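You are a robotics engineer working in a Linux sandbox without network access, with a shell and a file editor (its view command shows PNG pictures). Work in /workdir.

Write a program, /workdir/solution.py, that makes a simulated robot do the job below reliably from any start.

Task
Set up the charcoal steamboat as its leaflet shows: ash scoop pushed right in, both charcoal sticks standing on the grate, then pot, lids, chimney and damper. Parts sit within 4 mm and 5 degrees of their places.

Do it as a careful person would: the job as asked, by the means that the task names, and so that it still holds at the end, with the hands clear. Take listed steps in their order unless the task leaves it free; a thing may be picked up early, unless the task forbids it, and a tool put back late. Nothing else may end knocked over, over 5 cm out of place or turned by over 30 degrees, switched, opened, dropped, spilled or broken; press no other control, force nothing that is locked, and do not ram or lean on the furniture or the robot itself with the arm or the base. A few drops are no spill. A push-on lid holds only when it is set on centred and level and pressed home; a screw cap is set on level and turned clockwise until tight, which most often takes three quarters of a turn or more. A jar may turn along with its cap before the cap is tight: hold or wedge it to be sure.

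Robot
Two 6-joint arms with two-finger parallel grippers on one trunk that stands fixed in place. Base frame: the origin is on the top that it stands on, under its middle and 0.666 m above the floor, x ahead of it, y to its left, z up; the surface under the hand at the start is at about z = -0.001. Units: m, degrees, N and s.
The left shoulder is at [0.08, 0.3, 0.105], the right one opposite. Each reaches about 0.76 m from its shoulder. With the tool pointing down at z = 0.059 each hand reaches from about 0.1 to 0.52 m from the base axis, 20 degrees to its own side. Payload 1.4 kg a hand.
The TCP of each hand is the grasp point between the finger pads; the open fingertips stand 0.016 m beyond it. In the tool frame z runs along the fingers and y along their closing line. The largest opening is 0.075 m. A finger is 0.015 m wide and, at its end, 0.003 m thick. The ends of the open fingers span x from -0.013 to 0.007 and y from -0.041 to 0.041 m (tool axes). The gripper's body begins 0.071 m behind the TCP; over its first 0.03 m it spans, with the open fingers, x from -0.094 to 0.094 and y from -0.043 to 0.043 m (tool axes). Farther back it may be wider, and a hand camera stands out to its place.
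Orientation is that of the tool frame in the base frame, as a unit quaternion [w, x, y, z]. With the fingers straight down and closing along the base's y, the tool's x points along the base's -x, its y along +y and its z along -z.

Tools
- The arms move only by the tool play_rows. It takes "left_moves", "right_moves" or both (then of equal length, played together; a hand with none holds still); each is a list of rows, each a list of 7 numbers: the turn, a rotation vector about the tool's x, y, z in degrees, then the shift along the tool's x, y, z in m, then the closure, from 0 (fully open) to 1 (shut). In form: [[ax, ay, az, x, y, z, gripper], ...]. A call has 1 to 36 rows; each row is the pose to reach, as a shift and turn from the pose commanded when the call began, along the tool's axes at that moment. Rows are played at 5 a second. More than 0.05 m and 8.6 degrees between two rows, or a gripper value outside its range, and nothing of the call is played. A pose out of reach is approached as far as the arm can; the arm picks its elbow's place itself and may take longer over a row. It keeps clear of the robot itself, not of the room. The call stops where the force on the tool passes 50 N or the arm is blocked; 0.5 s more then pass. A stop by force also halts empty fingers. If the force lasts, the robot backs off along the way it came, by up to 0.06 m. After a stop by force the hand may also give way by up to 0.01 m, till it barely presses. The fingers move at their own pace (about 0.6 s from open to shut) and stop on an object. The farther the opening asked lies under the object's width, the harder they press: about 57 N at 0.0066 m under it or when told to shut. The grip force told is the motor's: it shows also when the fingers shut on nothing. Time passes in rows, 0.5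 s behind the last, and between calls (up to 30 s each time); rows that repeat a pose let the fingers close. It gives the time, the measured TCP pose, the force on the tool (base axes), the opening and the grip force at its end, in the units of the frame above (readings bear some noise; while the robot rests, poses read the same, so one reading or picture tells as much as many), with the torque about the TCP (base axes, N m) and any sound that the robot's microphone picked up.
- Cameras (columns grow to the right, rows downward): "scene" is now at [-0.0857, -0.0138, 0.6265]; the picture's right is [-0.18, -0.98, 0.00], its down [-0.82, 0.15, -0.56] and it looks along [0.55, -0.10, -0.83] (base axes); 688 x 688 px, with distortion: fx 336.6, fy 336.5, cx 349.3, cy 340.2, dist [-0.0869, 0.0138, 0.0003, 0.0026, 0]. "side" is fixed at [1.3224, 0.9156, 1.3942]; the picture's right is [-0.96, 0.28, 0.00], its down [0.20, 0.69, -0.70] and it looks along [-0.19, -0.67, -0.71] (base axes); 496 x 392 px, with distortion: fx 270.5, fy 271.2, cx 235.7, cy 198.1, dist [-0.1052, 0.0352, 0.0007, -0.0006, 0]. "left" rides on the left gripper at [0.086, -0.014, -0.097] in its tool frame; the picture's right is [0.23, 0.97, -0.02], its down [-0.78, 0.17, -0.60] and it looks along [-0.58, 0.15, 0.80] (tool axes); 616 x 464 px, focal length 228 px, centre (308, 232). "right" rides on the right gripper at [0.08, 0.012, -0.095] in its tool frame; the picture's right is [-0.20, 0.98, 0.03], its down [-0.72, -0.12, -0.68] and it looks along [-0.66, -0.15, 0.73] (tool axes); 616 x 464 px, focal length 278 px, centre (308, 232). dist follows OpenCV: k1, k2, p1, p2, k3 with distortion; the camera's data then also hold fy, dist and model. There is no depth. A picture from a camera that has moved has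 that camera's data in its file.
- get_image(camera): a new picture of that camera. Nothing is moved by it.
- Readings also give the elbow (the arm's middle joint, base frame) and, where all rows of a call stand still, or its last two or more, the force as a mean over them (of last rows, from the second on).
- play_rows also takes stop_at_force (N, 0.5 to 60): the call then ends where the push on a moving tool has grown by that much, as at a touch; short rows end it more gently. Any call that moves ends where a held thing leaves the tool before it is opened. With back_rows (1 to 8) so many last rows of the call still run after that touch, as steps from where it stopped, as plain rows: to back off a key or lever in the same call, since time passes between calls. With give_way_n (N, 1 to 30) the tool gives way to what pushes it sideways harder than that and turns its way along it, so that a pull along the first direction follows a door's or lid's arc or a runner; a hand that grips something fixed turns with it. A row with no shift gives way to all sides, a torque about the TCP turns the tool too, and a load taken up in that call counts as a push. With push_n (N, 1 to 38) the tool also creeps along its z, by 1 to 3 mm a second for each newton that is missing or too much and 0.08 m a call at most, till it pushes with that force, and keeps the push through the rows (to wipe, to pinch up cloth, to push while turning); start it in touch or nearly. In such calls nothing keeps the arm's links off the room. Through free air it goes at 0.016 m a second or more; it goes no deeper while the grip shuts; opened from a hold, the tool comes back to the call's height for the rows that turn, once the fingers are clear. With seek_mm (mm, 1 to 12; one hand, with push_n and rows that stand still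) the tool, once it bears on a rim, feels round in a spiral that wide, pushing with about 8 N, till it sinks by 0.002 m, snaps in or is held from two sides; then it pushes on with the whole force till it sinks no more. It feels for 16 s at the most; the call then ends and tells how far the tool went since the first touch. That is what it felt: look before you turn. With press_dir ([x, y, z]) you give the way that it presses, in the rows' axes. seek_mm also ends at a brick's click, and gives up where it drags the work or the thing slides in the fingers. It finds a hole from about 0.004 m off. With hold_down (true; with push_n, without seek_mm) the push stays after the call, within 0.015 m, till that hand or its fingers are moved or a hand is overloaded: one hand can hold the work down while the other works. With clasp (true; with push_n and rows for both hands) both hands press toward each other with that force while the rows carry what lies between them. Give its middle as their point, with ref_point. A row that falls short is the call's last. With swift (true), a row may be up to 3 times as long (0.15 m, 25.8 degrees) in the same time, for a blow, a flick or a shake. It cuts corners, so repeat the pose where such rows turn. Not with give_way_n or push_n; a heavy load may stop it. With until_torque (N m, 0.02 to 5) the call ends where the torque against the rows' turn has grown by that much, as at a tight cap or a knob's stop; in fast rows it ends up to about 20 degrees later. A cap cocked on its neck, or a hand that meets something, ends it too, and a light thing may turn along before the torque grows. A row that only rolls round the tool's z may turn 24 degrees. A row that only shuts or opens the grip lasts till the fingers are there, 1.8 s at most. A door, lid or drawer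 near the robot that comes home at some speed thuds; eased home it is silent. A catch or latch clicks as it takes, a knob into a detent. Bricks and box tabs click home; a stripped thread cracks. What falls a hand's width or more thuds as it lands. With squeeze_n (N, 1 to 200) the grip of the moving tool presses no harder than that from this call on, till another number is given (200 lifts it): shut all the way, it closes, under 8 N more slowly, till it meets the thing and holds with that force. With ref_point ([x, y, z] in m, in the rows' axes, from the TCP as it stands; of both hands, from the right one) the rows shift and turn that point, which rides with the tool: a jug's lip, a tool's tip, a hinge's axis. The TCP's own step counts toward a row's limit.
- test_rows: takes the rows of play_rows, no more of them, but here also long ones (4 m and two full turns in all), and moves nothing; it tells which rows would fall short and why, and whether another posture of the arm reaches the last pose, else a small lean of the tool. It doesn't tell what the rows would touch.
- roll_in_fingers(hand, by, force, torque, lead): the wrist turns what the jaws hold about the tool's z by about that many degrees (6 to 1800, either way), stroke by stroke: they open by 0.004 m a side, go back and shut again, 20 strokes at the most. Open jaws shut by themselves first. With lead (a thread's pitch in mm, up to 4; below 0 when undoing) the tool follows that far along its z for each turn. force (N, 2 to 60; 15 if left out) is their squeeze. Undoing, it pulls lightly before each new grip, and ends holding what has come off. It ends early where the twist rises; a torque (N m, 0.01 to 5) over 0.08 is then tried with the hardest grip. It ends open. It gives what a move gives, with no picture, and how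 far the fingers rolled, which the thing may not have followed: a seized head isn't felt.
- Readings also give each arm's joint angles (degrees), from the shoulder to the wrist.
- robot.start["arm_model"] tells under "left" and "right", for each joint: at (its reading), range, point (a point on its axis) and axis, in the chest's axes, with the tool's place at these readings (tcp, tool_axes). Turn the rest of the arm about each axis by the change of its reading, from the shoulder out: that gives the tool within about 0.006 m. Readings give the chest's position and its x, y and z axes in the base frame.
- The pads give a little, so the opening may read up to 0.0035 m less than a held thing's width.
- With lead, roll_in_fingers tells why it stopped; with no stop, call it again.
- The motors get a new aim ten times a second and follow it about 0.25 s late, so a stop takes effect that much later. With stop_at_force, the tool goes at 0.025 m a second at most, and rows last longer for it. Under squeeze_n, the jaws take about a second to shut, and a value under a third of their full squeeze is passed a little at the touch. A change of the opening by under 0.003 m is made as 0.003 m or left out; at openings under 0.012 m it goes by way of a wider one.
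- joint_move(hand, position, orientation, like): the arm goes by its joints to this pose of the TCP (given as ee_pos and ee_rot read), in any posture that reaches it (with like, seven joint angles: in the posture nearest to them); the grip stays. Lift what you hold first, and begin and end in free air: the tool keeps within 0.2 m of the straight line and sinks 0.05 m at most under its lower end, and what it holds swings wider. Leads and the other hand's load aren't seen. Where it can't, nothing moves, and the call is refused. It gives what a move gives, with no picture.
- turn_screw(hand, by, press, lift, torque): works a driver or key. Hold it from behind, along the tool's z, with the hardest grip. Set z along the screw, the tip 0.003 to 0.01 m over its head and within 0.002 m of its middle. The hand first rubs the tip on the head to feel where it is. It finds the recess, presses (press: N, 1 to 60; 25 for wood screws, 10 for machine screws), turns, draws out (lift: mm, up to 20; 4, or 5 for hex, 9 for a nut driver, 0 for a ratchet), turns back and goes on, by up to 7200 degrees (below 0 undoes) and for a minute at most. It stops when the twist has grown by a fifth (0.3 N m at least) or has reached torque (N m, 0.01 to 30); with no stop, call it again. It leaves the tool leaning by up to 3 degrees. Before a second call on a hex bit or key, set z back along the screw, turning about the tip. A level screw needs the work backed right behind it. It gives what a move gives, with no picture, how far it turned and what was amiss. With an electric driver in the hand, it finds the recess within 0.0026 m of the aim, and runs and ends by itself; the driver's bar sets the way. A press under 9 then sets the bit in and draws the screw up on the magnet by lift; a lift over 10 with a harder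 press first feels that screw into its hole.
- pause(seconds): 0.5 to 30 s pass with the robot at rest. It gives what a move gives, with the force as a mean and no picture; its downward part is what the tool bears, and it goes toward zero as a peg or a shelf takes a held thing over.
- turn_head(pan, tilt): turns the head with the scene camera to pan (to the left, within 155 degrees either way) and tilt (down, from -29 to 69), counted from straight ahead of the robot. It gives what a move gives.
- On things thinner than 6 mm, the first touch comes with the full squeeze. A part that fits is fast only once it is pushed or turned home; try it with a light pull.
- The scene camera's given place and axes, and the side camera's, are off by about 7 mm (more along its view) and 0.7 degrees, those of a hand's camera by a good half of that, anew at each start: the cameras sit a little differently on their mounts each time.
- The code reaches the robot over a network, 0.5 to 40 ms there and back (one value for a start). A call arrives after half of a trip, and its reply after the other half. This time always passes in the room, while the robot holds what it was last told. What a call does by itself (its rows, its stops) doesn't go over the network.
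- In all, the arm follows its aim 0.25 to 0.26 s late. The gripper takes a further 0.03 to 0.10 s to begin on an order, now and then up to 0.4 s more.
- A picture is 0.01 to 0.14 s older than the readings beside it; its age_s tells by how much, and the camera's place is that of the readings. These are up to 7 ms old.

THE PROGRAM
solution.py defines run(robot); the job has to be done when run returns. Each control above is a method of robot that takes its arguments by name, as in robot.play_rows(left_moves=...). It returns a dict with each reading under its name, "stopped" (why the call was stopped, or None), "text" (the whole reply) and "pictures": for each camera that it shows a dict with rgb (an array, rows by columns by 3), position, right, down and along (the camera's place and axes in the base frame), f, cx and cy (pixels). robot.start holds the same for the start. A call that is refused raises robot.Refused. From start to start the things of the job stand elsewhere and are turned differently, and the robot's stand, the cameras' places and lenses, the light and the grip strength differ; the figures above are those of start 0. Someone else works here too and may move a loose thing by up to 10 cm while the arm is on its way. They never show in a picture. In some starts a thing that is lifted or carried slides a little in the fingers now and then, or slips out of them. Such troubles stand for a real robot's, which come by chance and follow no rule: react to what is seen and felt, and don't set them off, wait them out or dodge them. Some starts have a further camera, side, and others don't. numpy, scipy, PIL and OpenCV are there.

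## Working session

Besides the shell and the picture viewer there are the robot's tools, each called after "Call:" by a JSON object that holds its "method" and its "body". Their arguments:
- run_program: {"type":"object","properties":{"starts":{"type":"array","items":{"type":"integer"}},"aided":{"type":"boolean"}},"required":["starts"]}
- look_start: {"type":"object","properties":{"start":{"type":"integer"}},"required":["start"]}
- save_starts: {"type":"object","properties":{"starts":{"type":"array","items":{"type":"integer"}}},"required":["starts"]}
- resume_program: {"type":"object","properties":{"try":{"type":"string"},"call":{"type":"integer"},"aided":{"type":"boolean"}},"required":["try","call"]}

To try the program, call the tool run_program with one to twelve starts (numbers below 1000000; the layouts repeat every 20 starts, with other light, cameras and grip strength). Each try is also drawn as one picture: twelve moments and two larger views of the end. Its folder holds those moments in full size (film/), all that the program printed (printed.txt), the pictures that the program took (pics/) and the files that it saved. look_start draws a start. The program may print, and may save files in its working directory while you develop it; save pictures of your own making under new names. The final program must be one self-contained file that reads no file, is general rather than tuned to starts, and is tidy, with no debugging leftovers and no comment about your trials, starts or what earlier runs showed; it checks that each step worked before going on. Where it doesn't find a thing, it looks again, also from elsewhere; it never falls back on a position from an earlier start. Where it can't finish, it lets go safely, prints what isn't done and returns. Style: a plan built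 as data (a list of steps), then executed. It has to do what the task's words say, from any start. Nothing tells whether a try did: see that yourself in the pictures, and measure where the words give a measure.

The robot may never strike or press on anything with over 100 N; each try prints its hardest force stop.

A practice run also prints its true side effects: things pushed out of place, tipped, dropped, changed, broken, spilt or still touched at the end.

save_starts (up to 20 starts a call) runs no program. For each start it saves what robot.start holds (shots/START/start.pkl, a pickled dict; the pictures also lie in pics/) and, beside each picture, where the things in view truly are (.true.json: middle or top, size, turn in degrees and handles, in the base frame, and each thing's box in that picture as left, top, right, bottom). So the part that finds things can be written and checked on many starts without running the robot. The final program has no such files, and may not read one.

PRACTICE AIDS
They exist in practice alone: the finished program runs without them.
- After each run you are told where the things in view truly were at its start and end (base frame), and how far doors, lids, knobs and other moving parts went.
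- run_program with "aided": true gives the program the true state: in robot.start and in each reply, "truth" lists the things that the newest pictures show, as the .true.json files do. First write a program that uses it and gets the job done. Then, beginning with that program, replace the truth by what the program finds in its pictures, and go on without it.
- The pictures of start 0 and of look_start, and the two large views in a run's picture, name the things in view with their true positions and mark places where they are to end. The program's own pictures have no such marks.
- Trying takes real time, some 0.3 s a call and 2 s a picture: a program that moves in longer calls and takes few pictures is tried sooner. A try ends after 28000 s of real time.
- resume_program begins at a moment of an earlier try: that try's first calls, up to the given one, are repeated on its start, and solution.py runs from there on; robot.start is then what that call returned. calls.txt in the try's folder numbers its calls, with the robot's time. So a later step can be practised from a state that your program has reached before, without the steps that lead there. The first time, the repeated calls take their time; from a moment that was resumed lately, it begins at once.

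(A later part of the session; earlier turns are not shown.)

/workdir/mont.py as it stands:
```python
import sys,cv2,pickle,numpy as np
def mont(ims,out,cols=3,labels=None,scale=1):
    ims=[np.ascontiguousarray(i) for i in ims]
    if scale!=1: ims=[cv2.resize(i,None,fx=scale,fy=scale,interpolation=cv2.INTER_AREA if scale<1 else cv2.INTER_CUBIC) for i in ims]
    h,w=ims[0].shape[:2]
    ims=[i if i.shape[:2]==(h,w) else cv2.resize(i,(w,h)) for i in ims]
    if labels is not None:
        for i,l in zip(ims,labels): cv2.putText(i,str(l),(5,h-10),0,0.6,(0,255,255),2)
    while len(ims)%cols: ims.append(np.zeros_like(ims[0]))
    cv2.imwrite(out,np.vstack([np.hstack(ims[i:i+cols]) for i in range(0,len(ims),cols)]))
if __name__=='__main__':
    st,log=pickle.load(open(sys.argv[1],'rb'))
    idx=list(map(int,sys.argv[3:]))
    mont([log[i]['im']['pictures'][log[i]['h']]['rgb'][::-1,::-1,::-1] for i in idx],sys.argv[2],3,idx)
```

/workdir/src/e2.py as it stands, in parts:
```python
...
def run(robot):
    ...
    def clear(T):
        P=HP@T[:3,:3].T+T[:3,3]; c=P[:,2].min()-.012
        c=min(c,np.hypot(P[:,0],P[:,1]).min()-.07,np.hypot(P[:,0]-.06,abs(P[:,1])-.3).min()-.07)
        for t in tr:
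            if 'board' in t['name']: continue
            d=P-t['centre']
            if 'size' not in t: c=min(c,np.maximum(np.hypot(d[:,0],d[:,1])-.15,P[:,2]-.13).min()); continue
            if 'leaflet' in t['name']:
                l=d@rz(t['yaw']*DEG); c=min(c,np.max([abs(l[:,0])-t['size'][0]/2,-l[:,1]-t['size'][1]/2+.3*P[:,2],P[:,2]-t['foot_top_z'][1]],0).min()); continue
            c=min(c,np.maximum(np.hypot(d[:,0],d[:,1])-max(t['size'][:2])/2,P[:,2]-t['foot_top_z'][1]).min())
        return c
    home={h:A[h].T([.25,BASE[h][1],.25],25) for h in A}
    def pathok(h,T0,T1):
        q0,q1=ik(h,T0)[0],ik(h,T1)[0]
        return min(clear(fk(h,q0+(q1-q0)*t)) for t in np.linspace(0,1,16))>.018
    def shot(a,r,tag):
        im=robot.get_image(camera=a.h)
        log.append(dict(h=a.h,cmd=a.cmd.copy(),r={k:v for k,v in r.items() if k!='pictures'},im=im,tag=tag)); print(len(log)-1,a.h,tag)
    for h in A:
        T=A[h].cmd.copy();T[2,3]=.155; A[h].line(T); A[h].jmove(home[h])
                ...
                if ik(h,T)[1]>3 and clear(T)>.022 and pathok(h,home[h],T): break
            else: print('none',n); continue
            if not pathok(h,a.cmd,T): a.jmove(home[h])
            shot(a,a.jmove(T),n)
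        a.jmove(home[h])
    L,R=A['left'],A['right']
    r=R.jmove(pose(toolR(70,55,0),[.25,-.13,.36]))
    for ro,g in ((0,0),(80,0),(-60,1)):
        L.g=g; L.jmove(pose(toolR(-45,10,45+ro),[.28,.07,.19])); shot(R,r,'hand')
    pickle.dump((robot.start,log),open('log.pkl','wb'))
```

Call:
{"method": "run_program", "body": {"starts": [0,10,11,13], "aided": true}}

```text
start 0: the program ran to its end; ended at 75 s after 12 calls; force stops 0; side effects: none; picture: runs/003_start0/film.png
truly, at the start (base frame, m): ash scoop middle [0.269, -0.216, 0.022], turned 79.0 degrees; fire grate middle [0.273, 0.08, 0.03], turned -53.0 degrees; charcoal stick middle [0.209, 0.199, 0.029], turned -32.0 degrees; charcoal stick middle [0.223, 0.254, 0.029], turned 128.0 degrees; steamboat pot middle [0.429, 0.127, 0.058], turned 64.0 degrees; half lid middle [0.423, -0.338, 0.021], turned 150.0 degrees; half lid middle [0.264, -0.363, 0.021], turned -88.0 degrees; chimney middle [0.484, -0.158, 0.042], turned 32.0 degrees; damper middle [0.471, -0.089, 0.025], turned 153.0 degrees; staff t-shirt middle [0.323, 0.432, 0.04], its own corners (two of the hem, then the upper outer ends) [[0.231, 0.425, 0.003], [0.333, 0.45, 0.001], [0.242, 0.309, 0.01], [0.257, 0.491, 0.0]], the middle of its top edge [0.428, 0.397, 0.004], 12% lying open; food tin middle [0.561, 0.398, 0.055], turned -12.0 degrees; steamboat board middle [0.358, -0.08, 0.005], turned -91.0 degrees; steamboat stand middle [0.307, -0.079, 0.042], turned -91.0 degrees; steamboat leaflet middle [0.627, -0.106, 0.113], turned -92.0 degrees; vacuum flask middle [0.064, -0.526, 0.126], turned 125.0 degrees
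truly, at the end (base frame, m): ash scoop middle [0.269, -0.216, 0.022], turned 79.0 degrees; fire grate middle [0.273, 0.08, 0.03], turned -53.0 degrees; charcoal stick middle [0.209, 0.199, 0.029], turned -32.0 degrees; charcoal stick middle [0.223, 0.254, 0.029], turned 128.0 degrees; steamboat pot middle [0.429, 0.127, 0.058], turned 64.0 degrees; half lid middle [0.423, -0.338, 0.021], turned 150.0 degrees; half lid middle [0.264, -0.363, 0.021], turned -88.0 degrees; chimney middle [0.484, -0.158, 0.042], turned 32.0 degrees; damper middle [0.471, -0.089, 0.025], turned 153.0 degrees; steamboat stand middle [0.307, -0.079, 0.042], turned -91.0 degrees; steamboat board middle [0.358, -0.08, 0.005], turned -91.0 degrees; steamboat leaflet middle [0.627, -0.106, 0.113], turned -92.0 degrees; staff t-shirt middle [0.323, 0.432, 0.04], its own corners (two of the hem, then the upper outer ends) [[0.231, 0.425, 0.003], [0.333, 0.45, 0.001], [0.242, 0.309, 0.01], [0.257, 0.491, 0.0]], the middle of its top edge [0.428, 0.397, 0.004], 12% lying open
none stand
none stand
none stand
none stand
none stand
none stand
none pot
none pot
none pot
none pot
none pot
none pot
none pot
none grate
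none grate
none grate
none grate
none stick
none stick
none stick
none damper
none damper
none stand
none stand
none stand
none stand
none stand
none stand
none scoop
none scoop
none scoop
none scoop
none lid
none lid
none lid
none lid
none chimney
none chimney
none chimney
none damper
none damper
none damper
none pot
none pot
none leaflet
none leaflet
none leaflet
none leaflet
none leaflet
none leaflet
0 right hand
unreachable [0.28 0.07 0.19] -0.8429647274368375
1 right hand
2 right hand

start 10: the program ran to its end; ended at 75 s after 12 calls; force stops 0; side effects: none; picture: runs/003_start10/film.png
truly, at the start (base frame, m): ash scoop middle [0.302, -0.18, 0.024], turned -107.0 degrees; fire grate middle [0.276, 0.086, 0.034], turned -103.0 degrees; charcoal stick middle [0.181, 0.178, 0.021], turned -129.0 degrees; charcoal stick middle [0.221, 0.266, 0.032], turned -15.0 degrees; steamboat pot middle [0.437, 0.192, 0.066], turned 43.0 degrees; half lid middle [0.496, -0.337, 0.024], turned 112.0 degrees; half lid middle [0.328, -0.407, 0.024], turned -114.0 degrees; chimney middle [0.524, -0.161, 0.047], turned -138.0 degrees; damper middle [0.512, -0.065, 0.028], turned 90.0 degrees; staff t-shirt middle [0.318, 0.485, 0.044], its own corners (two of the hem, then the upper outer ends) [[0.22, 0.472, 0.004], [0.329, 0.506, 0.001], [0.239, 0.349, 0.011], [0.244, 0.545, 0.0]], the middle of its top edge [0.434, 0.456, 0.004], 12% lying open; steamboat stand middle [0.334, -0.065, 0.048], turned -88.0 degrees; steamboat board middle [0.39, -0.063, 0.005], turned -88.0 degrees; steamboat leaflet middle [0.674, -0.053, 0.127], turned -88.0 degrees
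truly, at the end (base frame, m): ash scoop middle [0.302, -0.18, 0.024], turned -107.0 degrees; fire grate middle [0.276, 0.086, 0.034], turned -103.0 degrees; charcoal stick middle [0.181, 0.178, 0.021], turned -129.0 degrees; charcoal stick middle [0.221, 0.266, 0.032], turned -15.0 degrees; steamboat pot middle [0.437, 0.192, 0.066], turned 43.0 degrees; half lid middle [0.496, -0.337, 0.024], turned 112.0 degrees; half lid middle [0.328, -0.407, 0.024], turned -114.0 degrees; chimney middle [0.524, -0.161, 0.047], turned -138.0 degrees; damper middle [0.512, -0.065, 0.028], turned 90.0 degrees; steamboat stand middle [0.334, -0.065, 0.048], turned -88.0 degrees; steamboat board middle [0.39, -0.063, 0.005], turned -88.0 degrees; steamboat leaflet middle [0.674, -0.053, 0.127], turned -88.0 degrees; staff t-shirt middle [0.318, 0.485, 0.044], its own corners (two of the hem, then the upper outer ends) [[0.22, 0.472, 0.004], [0.329, 0.506, 0.001], [0.239, 0.349, 0.011], [0.244, 0.545, 0.0]], the middle of its top edge [0.434, 0.456, 0.004], 12% lying open
none stand
none stand
none stand
none stand
none stand
none stand
none pot
none pot
none pot
none pot
none pot
none pot
none pot
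none grate
none grate
none grate
none grate
none stick
none stick
none stick
none damper
none damper
none stand
none stand
none stand
none stand
none stand
none stand
none scoop
none scoop
none scoop
none scoop
none lid
none lid
none lid
none lid
none chimney
none chimney
none chimney
none damper
none damper
none damper
none pot
none pot
none leaflet
none leaflet
none leaflet
none leaflet
none leaflet
none leaflet
0 right hand
unreachable [0.28 0.07 0.19] -0.8429647274368375
1 right hand
2 right hand

start 11: the program ran to its end; ended at 73 s after 12 calls; force stops 0; side effects: none; picture: runs/003_start11/film.png
truly, at the start (base frame, m): ash scoop middle [0.228, -0.143, 0.02], turned 102.0 degrees; fire grate middle [0.212, 0.179, 0.032], turned -36.0 degrees; charcoal stick middle [0.266, 0.352, 0.029], turned 171.0 degrees; charcoal stick middle [0.148, 0.421, 0.003], turned -130.0 degrees; steamboat pot middle [0.382, 0.229, 0.07], turned 50.0 degrees; half lid middle [0.379, -0.31, 0.019], turned 72.0 degrees; half lid middle [0.237, -0.292, 0.019], turned 37.0 degrees; chimney middle [0.452, -0.101, 0.048], turned 84.0 degrees; damper middle [0.429, -0.023, 0.025], turned 33.0 degrees; staff t-shirt middle [0.315, 0.555, 0.037], its own corners (two of the hem, then the upper outer ends) [[0.216, 0.555, -0.006], [0.327, 0.573, -0.008], [0.22, 0.428, 0.003], [0.249, 0.624, -0.009]], the middle of its top edge [0.427, 0.512, -0.005], 12% lying open; steamboat board middle [0.32, -0.004, -0.003], turned -95.0 degrees; steamboat leaflet middle [0.605, -0.029, 0.131], turned -95.0 degrees; steamboat stand middle [0.265, 0.0, 0.048], turned -95.0 degrees; rice wine bottle middle [0.092, 0.543, 0.126], turned -10.0 degrees
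truly, at the end (base frame, m): ash scoop middle [0.228, -0.143, 0.02], turned 102.0 degrees; fire grate middle [0.212, 0.179, 0.032], turned -36.0 degrees; charcoal stick middle [0.266, 0.352, 0.029], turned 171.0 degrees; charcoal stick middle [0.148, 0.421, 0.003], turned -130.0 degrees; steamboat pot middle [0.382, 0.229, 0.07], turned 50.0 degrees; half lid middle [0.379, -0.31, 0.019], turned 72.0 degrees; half lid middle [0.237, -0.292, 0.019], turned 37.0 degrees; chimney middle [0.452, -0.101, 0.048], turned 84.0 degrees; damper middle [0.429, -0.023, 0.025], turned 33.0 degrees; steamboat stand middle [0.265, 0.0, 0.048], turned -95.0 degrees; steamboat board middle [0.32, -0.004, -0.003], turned -95.0 degrees; steamboat leaflet middle [0.605, -0.029, 0.131], turned -95.0 degrees
none stand
none stand
none stand
none stand
none stand
none stand
none pot
none pot
none pot
none pot
none pot
none pot
none pot
none grate
none grate
none grate
none grate
none stick
none stick
none stick
none damper
none damper
none stand
none stand
none stand
none stand
none stand
none stand
none scoop
none scoop
none scoop
none scoop
none lid
none lid
none lid
none lid
none chimney
none chimney
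none chimney
none damper
none damper
none damper
none pot
none pot
none leaflet
none leaflet
none leaflet
none leaflet
none leaflet
none leaflet
0 right hand
unreachable [0.28 0.07 0.19] -0.8429647274368375
1 right hand
2 right hand

start 13: the program ran to its end; ended at 75 s after 12 calls; force stops 0; side effects: none; picture: runs/003_start13/film.png
truly, at the start (base frame, m): ash scoop middle [0.222, -0.19, 0.016], turned 83.0 degrees; fire grate middle [0.245, 0.094, 0.025], turned -50.0 degrees; charcoal stick middle [0.132, 0.146, 0.013], turned 33.0 degrees; charcoal stick middle [0.231, 0.189, 0.023], turned 144.0 degrees; steamboat pot middle [0.385, 0.154, 0.052], turned 175.0 degrees; half lid middle [0.342, -0.327, 0.016], turned -94.0 degrees; half lid middle [0.235, -0.305, 0.016], turned -107.0 degrees; chimney middle [0.423, -0.128, 0.036], turned 67.0 degrees; damper middle [0.436, -0.07, 0.02], turned 53.0 degrees; staff t-shirt middle [0.316, 0.426, 0.034], its own corners (two of the hem, then the upper outer ends) [[0.226, 0.425, -0.002], [0.327, 0.442, -0.005], [0.229, 0.311, 0.005], [0.255, 0.488, -0.005]], the middle of its top edge [0.417, 0.385, -0.002], 12% lying open; steamboat leaflet middle [0.578, -0.11, 0.107], turned -94.0 degrees; steamboat board middle [0.318, -0.079, -0.001], turned -95.0 degrees; steamboat stand middle [0.269, -0.075, 0.037], turned -95.0 degrees
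truly, at the end (base frame, m): ash scoop middle [0.222, -0.19, 0.016], turned 83.0 degrees; fire grate middle [0.245, 0.094, 0.025], turned -50.0 degrees; charcoal stick middle [0.132, 0.146, 0.013], turned 33.0 degrees; charcoal stick middle [0.231, 0.189, 0.023], turned 144.0 degrees; steamboat pot middle [0.385, 0.154, 0.052], turned 175.0 degrees; half lid middle [0.342, -0.327, 0.016], turned -94.0 degrees; half lid middle [0.235, -0.305, 0.016], turned -107.0 degrees; chimney middle [0.423, -0.128, 0.036], turned 67.0 degrees; damper middle [0.436, -0.07, 0.02], turned 53.0 degrees; steamboat stand middle [0.269, -0.075, 0.037], turned -95.0 degrees; steamboat board middle [0.318, -0.079, -0.001], turned -95.0 degrees; steamboat leaflet middle [0.578, -0.11, 0.107], turned -94.0 degrees; staff t-shirt middle [0.316, 0.426, 0.034], its own corners (two of the hem, then the upper outer ends) [[0.226, 0.425, -0.002], [0.327, 0.442, -0.005], [0.229, 0.311, 0.005], [0.255, 0.488, -0.005]], the middle of its top edge [0.417, 0.385, -0.002], 12% lying open
none stand
none stand
none stand
none stand
none stand
none stand
none pot
none pot
none pot
none pot
none pot
none pot
none pot
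none grate
none grate
none grate
none grate
none stick
none stick
none stick
none damper
none damper
none stand
none stand
none stand
none stand
none stand
none stand
none scoop
none scoop
none scoop
none scoop
none lid
none lid
none lid
none lid
none chimney
none chimney
none chimney
none damper
none damper
none damper
none pot
none pot
none leaflet
none leaflet
none leaflet
none leaflet
none leaflet
none leaflet
0 right hand
unreachable [0.28 0.07 0.19] -0.8429647274368375
1 right hand
2 right hand
```

```bash
cd /workdir; sed -i 's/np.hypot(P\[:,0\]-.06,abs(P\[:,1\])-.3).min()-.07)/np.maximum(np.hypot(P[:,0]-.06,abs(P[:,1])-.3)-.07,P[:,2]-.17).min())/; s/\[.25,BASE\[h\]\[1\],.25\]/[.32,BASE[h][1]*.9,.25]/; s/; print(len(log)-1,a.h,tag)//; s/toolR(-45,10,45+ro)/toolR(-45,10,30+ro)/' src/e2.py; cat src/kin1.py src/e2.py > solution.py; cat > mock.py <<'E'
import pickle,json,sys
from solution import *
class M:
    def __init__(s,n):
        s.start=pickle.load(open(f'shots/{n}/start.pkl','rb')); s.start['truth']=json.load(open(f'shots/{n}/pics/000_scene.true.json'))['things']
    def play_rows(s,**k): return {'stopped':None}
    def get_image(s,**k): return {}
run(M(0))
E
time python3 mock.py; rm log.pkl
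```

```text
real	0m3.278s
user	0m3.356s
sys	0m0.062s
```

Call:
{"method": "run_program", "body": {"starts": [0,10,11], "aided": true}}

```text
start 0: the program ran to its end; ended at 196 s after 128 calls; force stops 0; side effects: none; picture: runs/004_start0/film.png
truly, at the start (base frame, m): ash scoop middle [0.269, -0.216, 0.022], turned 79.0 degrees; fire grate middle [0.273, 0.08, 0.03], turned -53.0 degrees; charcoal stick middle [0.209, 0.199, 0.029], turned -32.0 degrees; charcoal stick middle [0.223, 0.254, 0.029], turned 128.0 degrees; steamboat pot middle [0.429, 0.127, 0.058], turned 64.0 degrees; half lid middle [0.423, -0.338, 0.021], turned 150.0 degrees; half lid middle [0.264, -0.363, 0.021], turned -88.0 degrees; chimney middle [0.484, -0.158, 0.042], turned 32.0 degrees; damper middle [0.471, -0.089, 0.025], turned 153.0 degrees; staff t-shirt middle [0.323, 0.432, 0.04], its own corners (two of the hem, then the upper outer ends) [[0.231, 0.425, 0.003], [0.333, 0.45, 0.001], [0.242, 0.309, 0.01], [0.257, 0.491, 0.0]], the middle of its top edge [0.428, 0.397, 0.004], 12% lying open; food tin middle [0.561, 0.398, 0.055], turned -12.0 degrees; steamboat board middle [0.358, -0.08, 0.005], turned -91.0 degrees; steamboat stand middle [0.307, -0.079, 0.042], turned -91.0 degrees; steamboat leaflet middle [0.627, -0.106, 0.113], turned -92.0 degrees; vacuum flask middle [0.064, -0.526, 0.126], turned 125.0 degrees
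truly, at the end (base frame, m): ash scoop middle [0.269, -0.216, 0.022], turned 79.0 degrees; fire grate middle [0.273, 0.08, 0.03], turned -53.0 degrees; charcoal stick middle [0.209, 0.199, 0.029], turned -32.0 degrees; charcoal stick middle [0.223, 0.254, 0.029], turned 128.0 degrees; steamboat pot middle [0.429, 0.127, 0.058], turned 64.0 degrees; half lid middle [0.423, -0.338, 0.021], turned 150.0 degrees; half lid middle [0.264, -0.363, 0.021], turned -88.0 degrees; chimney middle [0.484, -0.158, 0.042], turned 32.0 degrees; damper middle [0.471, -0.089, 0.025], turned 153.0 degrees; steamboat stand middle [0.307, -0.079, 0.042], turned -91.0 degrees; steamboat board middle [0.358, -0.08, 0.005], turned -91.0 degrees; steamboat leaflet middle [0.627, -0.106, 0.113], turned -92.0 degrees; staff t-shirt middle [0.323, 0.432, 0.04], its own corners (two of the hem, then the upper outer ends) [[0.231, 0.425, 0.003], [0.333, 0.45, 0.001], [0.242, 0.309, 0.01], [0.257, 0.491, 0.0]], the middle of its top edge [0.428, 0.397, 0.004], 12% lying open

start 10: the program ran to its end; ended at 190 s after 126 calls; force stops 0; side effects: none; picture: runs/004_start10/film.png
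truly, at the start (base frame, m): ash scoop middle [0.302, -0.18, 0.024], turned -107.0 degrees; fire grate middle [0.276, 0.086, 0.034], turned -103.0 degrees; charcoal stick middle [0.181, 0.178, 0.021], turned -129.0 degrees; charcoal stick middle [0.221, 0.266, 0.032], turned -15.0 degrees; steamboat pot middle [0.437, 0.192, 0.066], turned 43.0 degrees; half lid middle [0.496, -0.337, 0.024], turned 112.0 degrees; half lid middle [0.328, -0.407, 0.024], turned -114.0 degrees; chimney middle [0.524, -0.161, 0.047], turned -138.0 degrees; damper middle [0.512, -0.065, 0.028], turned 90.0 degrees; staff t-shirt middle [0.318, 0.485, 0.044], its own corners (two of the hem, then the upper outer ends) [[0.22, 0.472, 0.004], [0.329, 0.506, 0.001], [0.239, 0.349, 0.011], [0.244, 0.545, 0.0]], the middle of its top edge [0.434, 0.456, 0.004], 12% lying open; steamboat stand middle [0.334, -0.065, 0.048], turned -88.0 degrees; steamboat board middle [0.39, -0.063, 0.005], turned -88.0 degrees; steamboat leaflet middle [0.674, -0.053, 0.127], turned -88.0 degrees
truly, at the end (base frame, m): ash scoop middle [0.302, -0.18, 0.024], turned -107.0 degrees; fire grate middle [0.276, 0.086, 0.034], turned -103.0 degrees; charcoal stick middle [0.181, 0.178, 0.021], turned -129.0 degrees; charcoal stick middle [0.221, 0.266, 0.032], turned -15.0 degrees; steamboat pot middle [0.437, 0.192, 0.066], turned 43.0 degrees; half lid middle [0.496, -0.337, 0.024], turned 112.0 degrees; half lid middle [0.328, -0.407, 0.024], turned -114.0 degrees; chimney middle [0.524, -0.161, 0.047], turned -138.0 degrees; damper middle [0.512, -0.065, 0.028], turned 90.0 degrees; steamboat stand middle [0.334, -0.065, 0.048], turned -88.0 degrees; steamboat board middle [0.39, -0.063, 0.005],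 turned -88.0 degrees; steamboat leaflet middle [0.674, -0.053, 0.127], turned -88.0 degrees; staff t-shirt middle [0.318, 0.485, 0.044], its own corners (two of the hem, then the upper outer ends) [[0.22, 0.472, 0.004], [0.329, 0.506, 0.001], [0.239, 0.349, 0.011], [0.244, 0.545, 0.0]], the middle of its top edge [0.434, 0.456, 0.004], 12% lying open

start 11: the program ran to its end; ended at 180 s after 127 calls; force stops 0; side effects: none; picture: runs/004_start11/film.png
truly, at the start (base frame, m): ash scoop middle [0.228, -0.143, 0.02], turned 102.0 degrees; fire grate middle [0.212, 0.179, 0.032], turned -36.0 degrees; charcoal stick middle [0.266, 0.352, 0.029], turned 171.0 degrees; charcoal stick middle [0.148, 0.421, 0.003], turned -130.0 degrees; steamboat pot middle [0.382, 0.229, 0.07], turned 50.0 degrees; half lid middle [0.379, -0.31, 0.019], turned 72.0 degrees; half lid middle [0.237, -0.292, 0.019], turned 37.0 degrees; chimney middle [0.452, -0.101, 0.048], turned 84.0 degrees; damper middle [0.429, -0.023, 0.025], turned 33.0 degrees; staff t-shirt middle [0.315, 0.555, 0.037], its own corners (two of the hem, then the upper outer ends) [[0.216, 0.555, -0.006], [0.327, 0.573, -0.008], [0.22, 0.428, 0.003], [0.249, 0.624, -0.009]], the middle of its top edge [0.427, 0.512, -0.005], 12% lying open; steamboat board middle [0.32, -0.004, -0.003], turned -95.0 degrees; steamboat leaflet middle [0.605, -0.029, 0.131], turned -95.0 degrees; steamboat stand middle [0.265, 0.0, 0.048], turned -95.0 degrees; rice wine bottle middle [0.092, 0.543, 0.126], turned -10.0 degrees
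truly, at the end (base frame, m): ash scoop middle [0.228, -0.143, 0.02], turned 102.0 degrees; fire grate middle [0.212, 0.179, 0.032], turned -36.0 degrees; charcoal stick middle [0.266, 0.352, 0.029], turned 171.0 degrees; charcoal stick middle [0.148, 0.421, 0.003], turned -130.0 degrees; steamboat pot middle [0.382, 0.229, 0.07], turned 50.0 degrees; half lid middle [0.379, -0.31, 0.019], turned 72.0 degrees; half lid middle [0.237, -0.292, 0.019], turned 37.0 degrees; chimney middle [0.452, -0.101, 0.048], turned 84.0 degrees; damper middle [0.429, -0.023, 0.025], turned 33.0 degrees; steamboat stand middle [0.265, 0.0, 0.048], turned -95.0 degrees; steamboat board middle [0.32, -0.004, -0.003], turned -95.0 degrees; steamboat leaflet middle [0.605, -0.029, 0.131], turned -95.0 degrees
```

```bash
cd /workdir; df -h . | tail -1; python3 mont.py runs/004_start0/log.pkl v/a.png 44 45 46 47 48 49 50 51 52; python3 mont.py runs/004_start10/log.pkl v/b.png 0 1 2 6 7 8 9 10 11
```

```text
/dev/vda        252G  1.8G   80G   3% /
```

View /workdir/v/a.png

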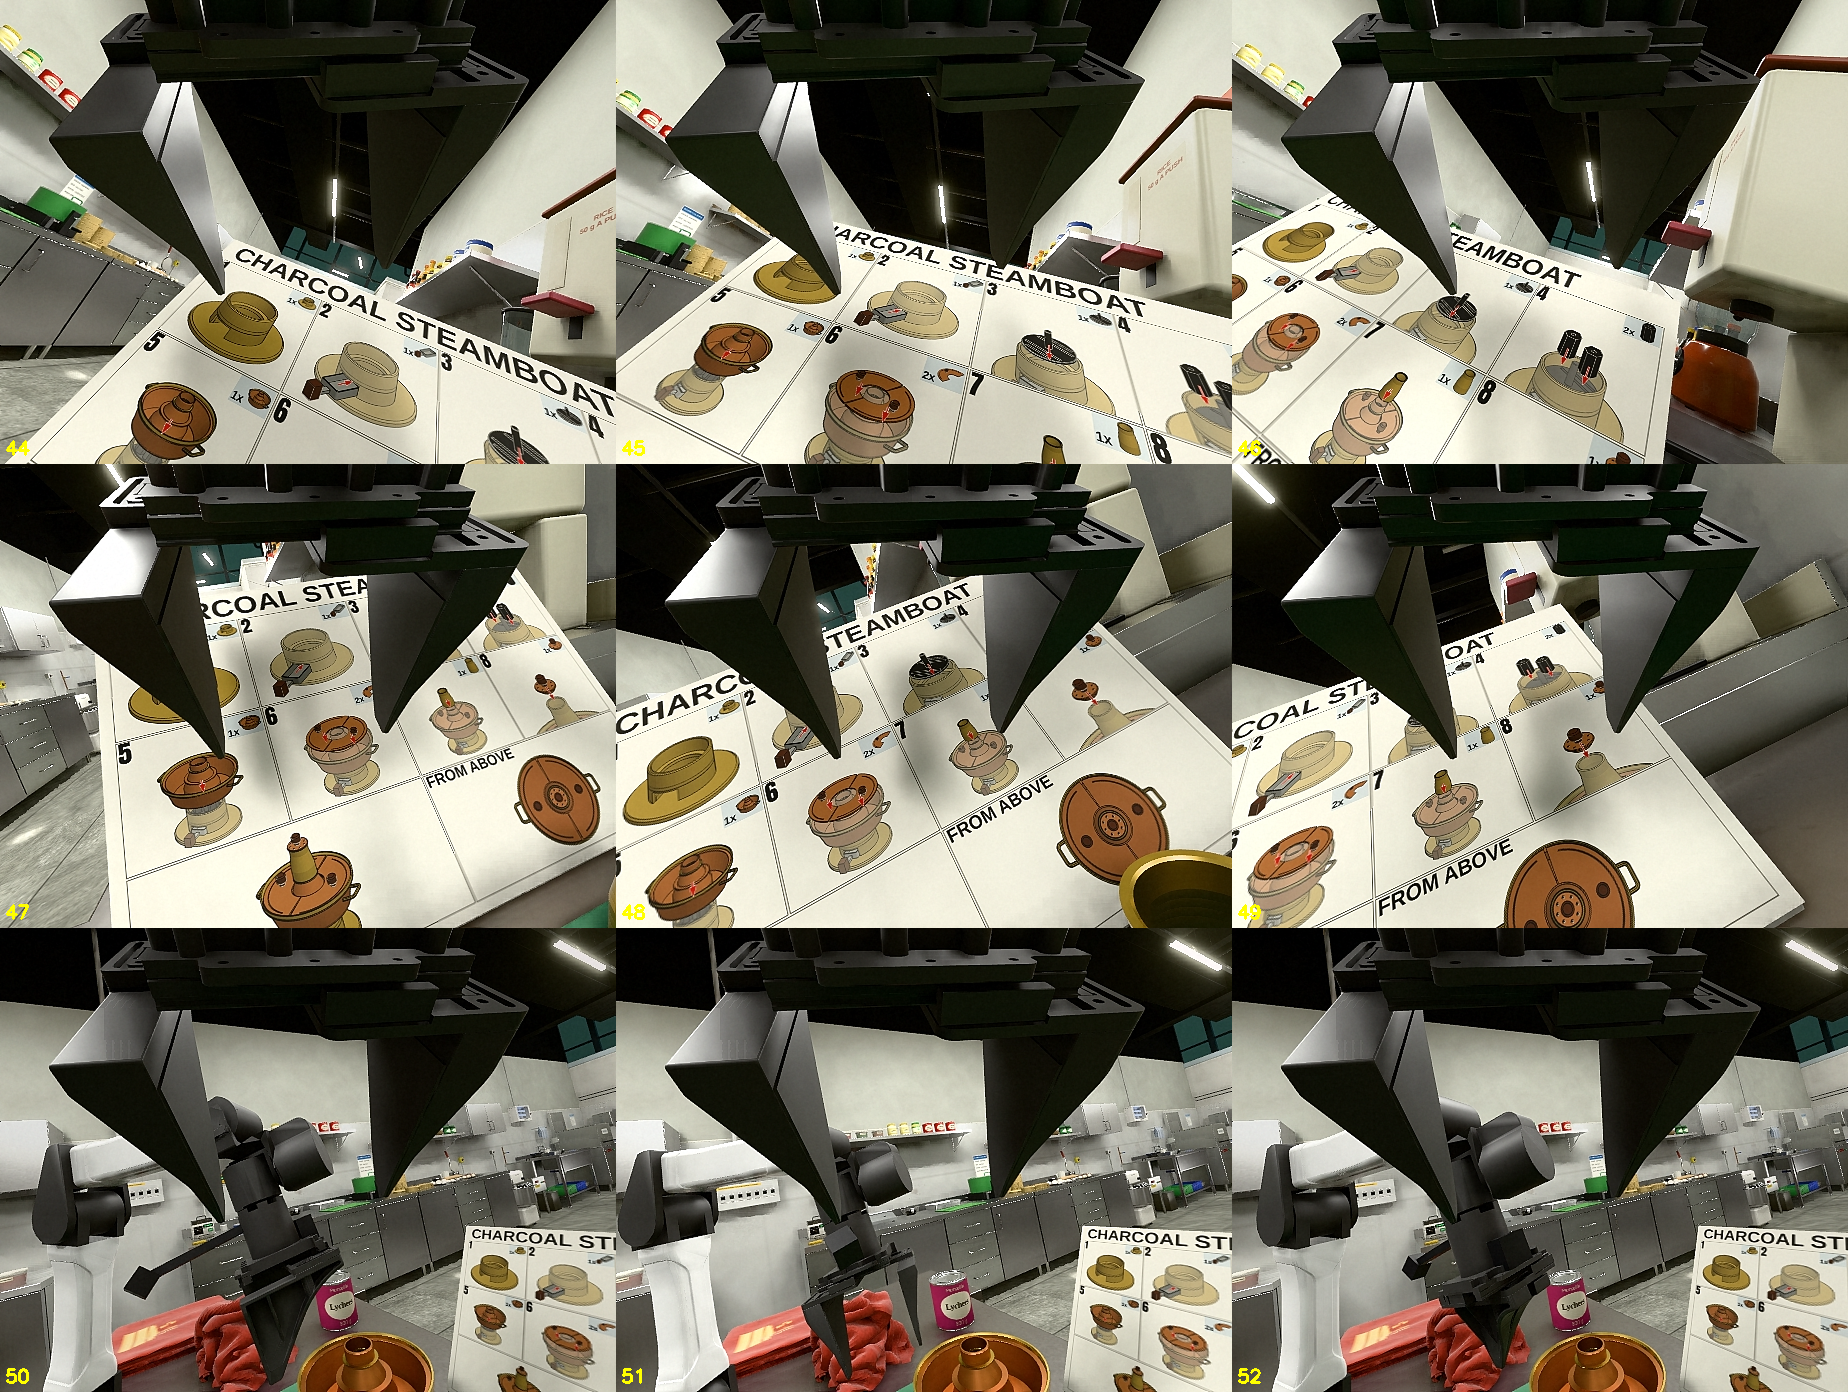

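View /workdir/v/b.png

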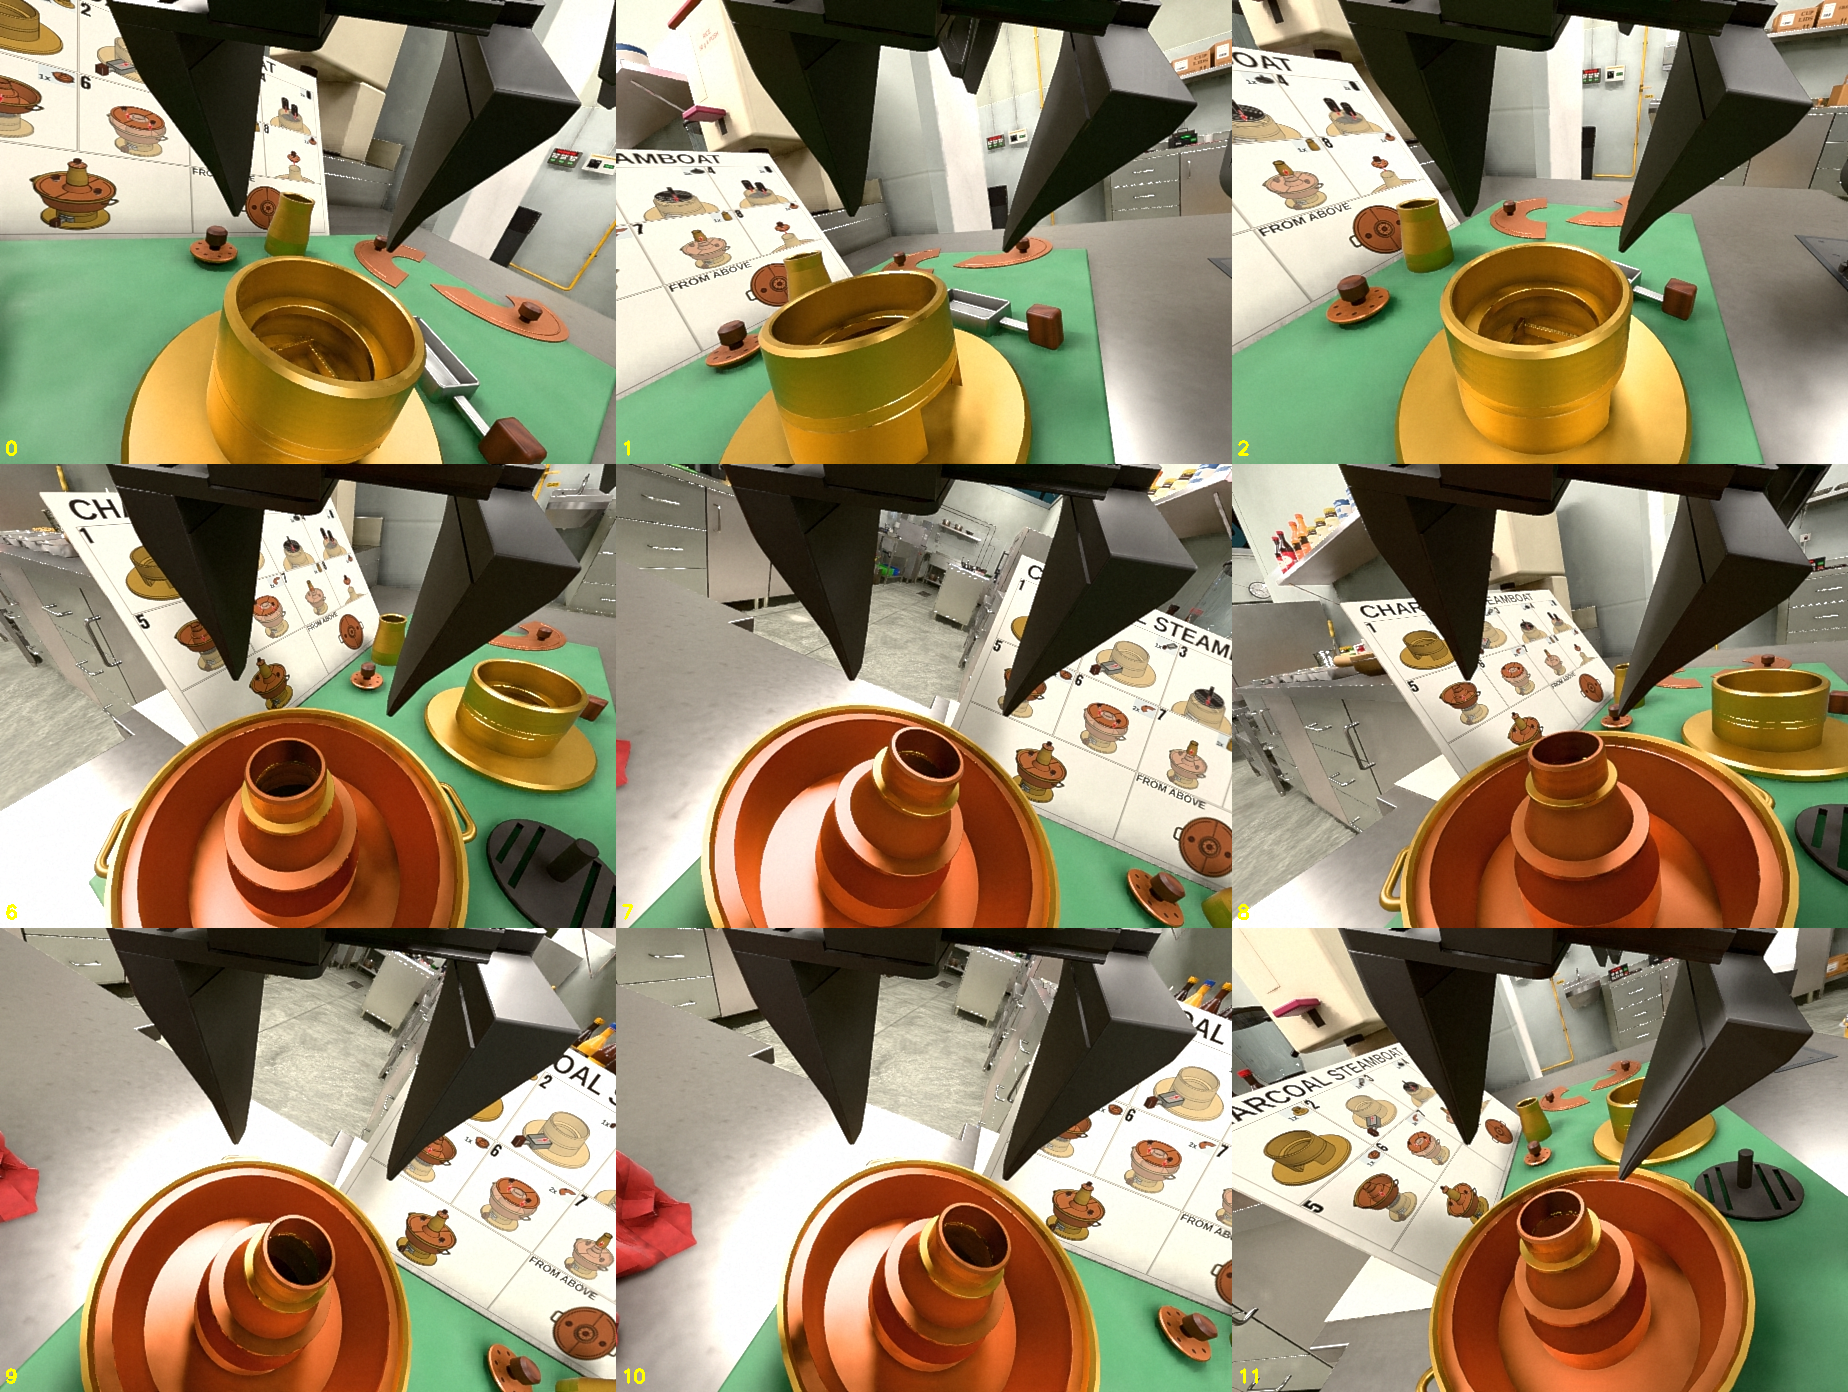

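```bash
cd /workdir; python3 - <<'E'
from mont import *
st,log=pickle.load(open('runs/004_start0/log.pkl','rb'))
g=lambda i:log[i]['im']['pictures'][log[i]['h']]['rgb'][::-1,::-1,::-1]
mont([g(45)[310:440,370:500],g(46)[315:445,275:405],g(47)[334:464,245:375]],'v/a.png',3,scale=4)
st,log=pickle.load(open('runs/004_start10/log.pkl','rb'))
mont([g(i)[224:464,148:468] for i in (13,15,17,22,24,28,29,30,32,33,36,37,39,40,41)],'v/b.png',5,(13,15,17,22,24,28,29,30,32,33,36,37,39,40,41),scale=1.2)
E
```

```text
(no output)
```

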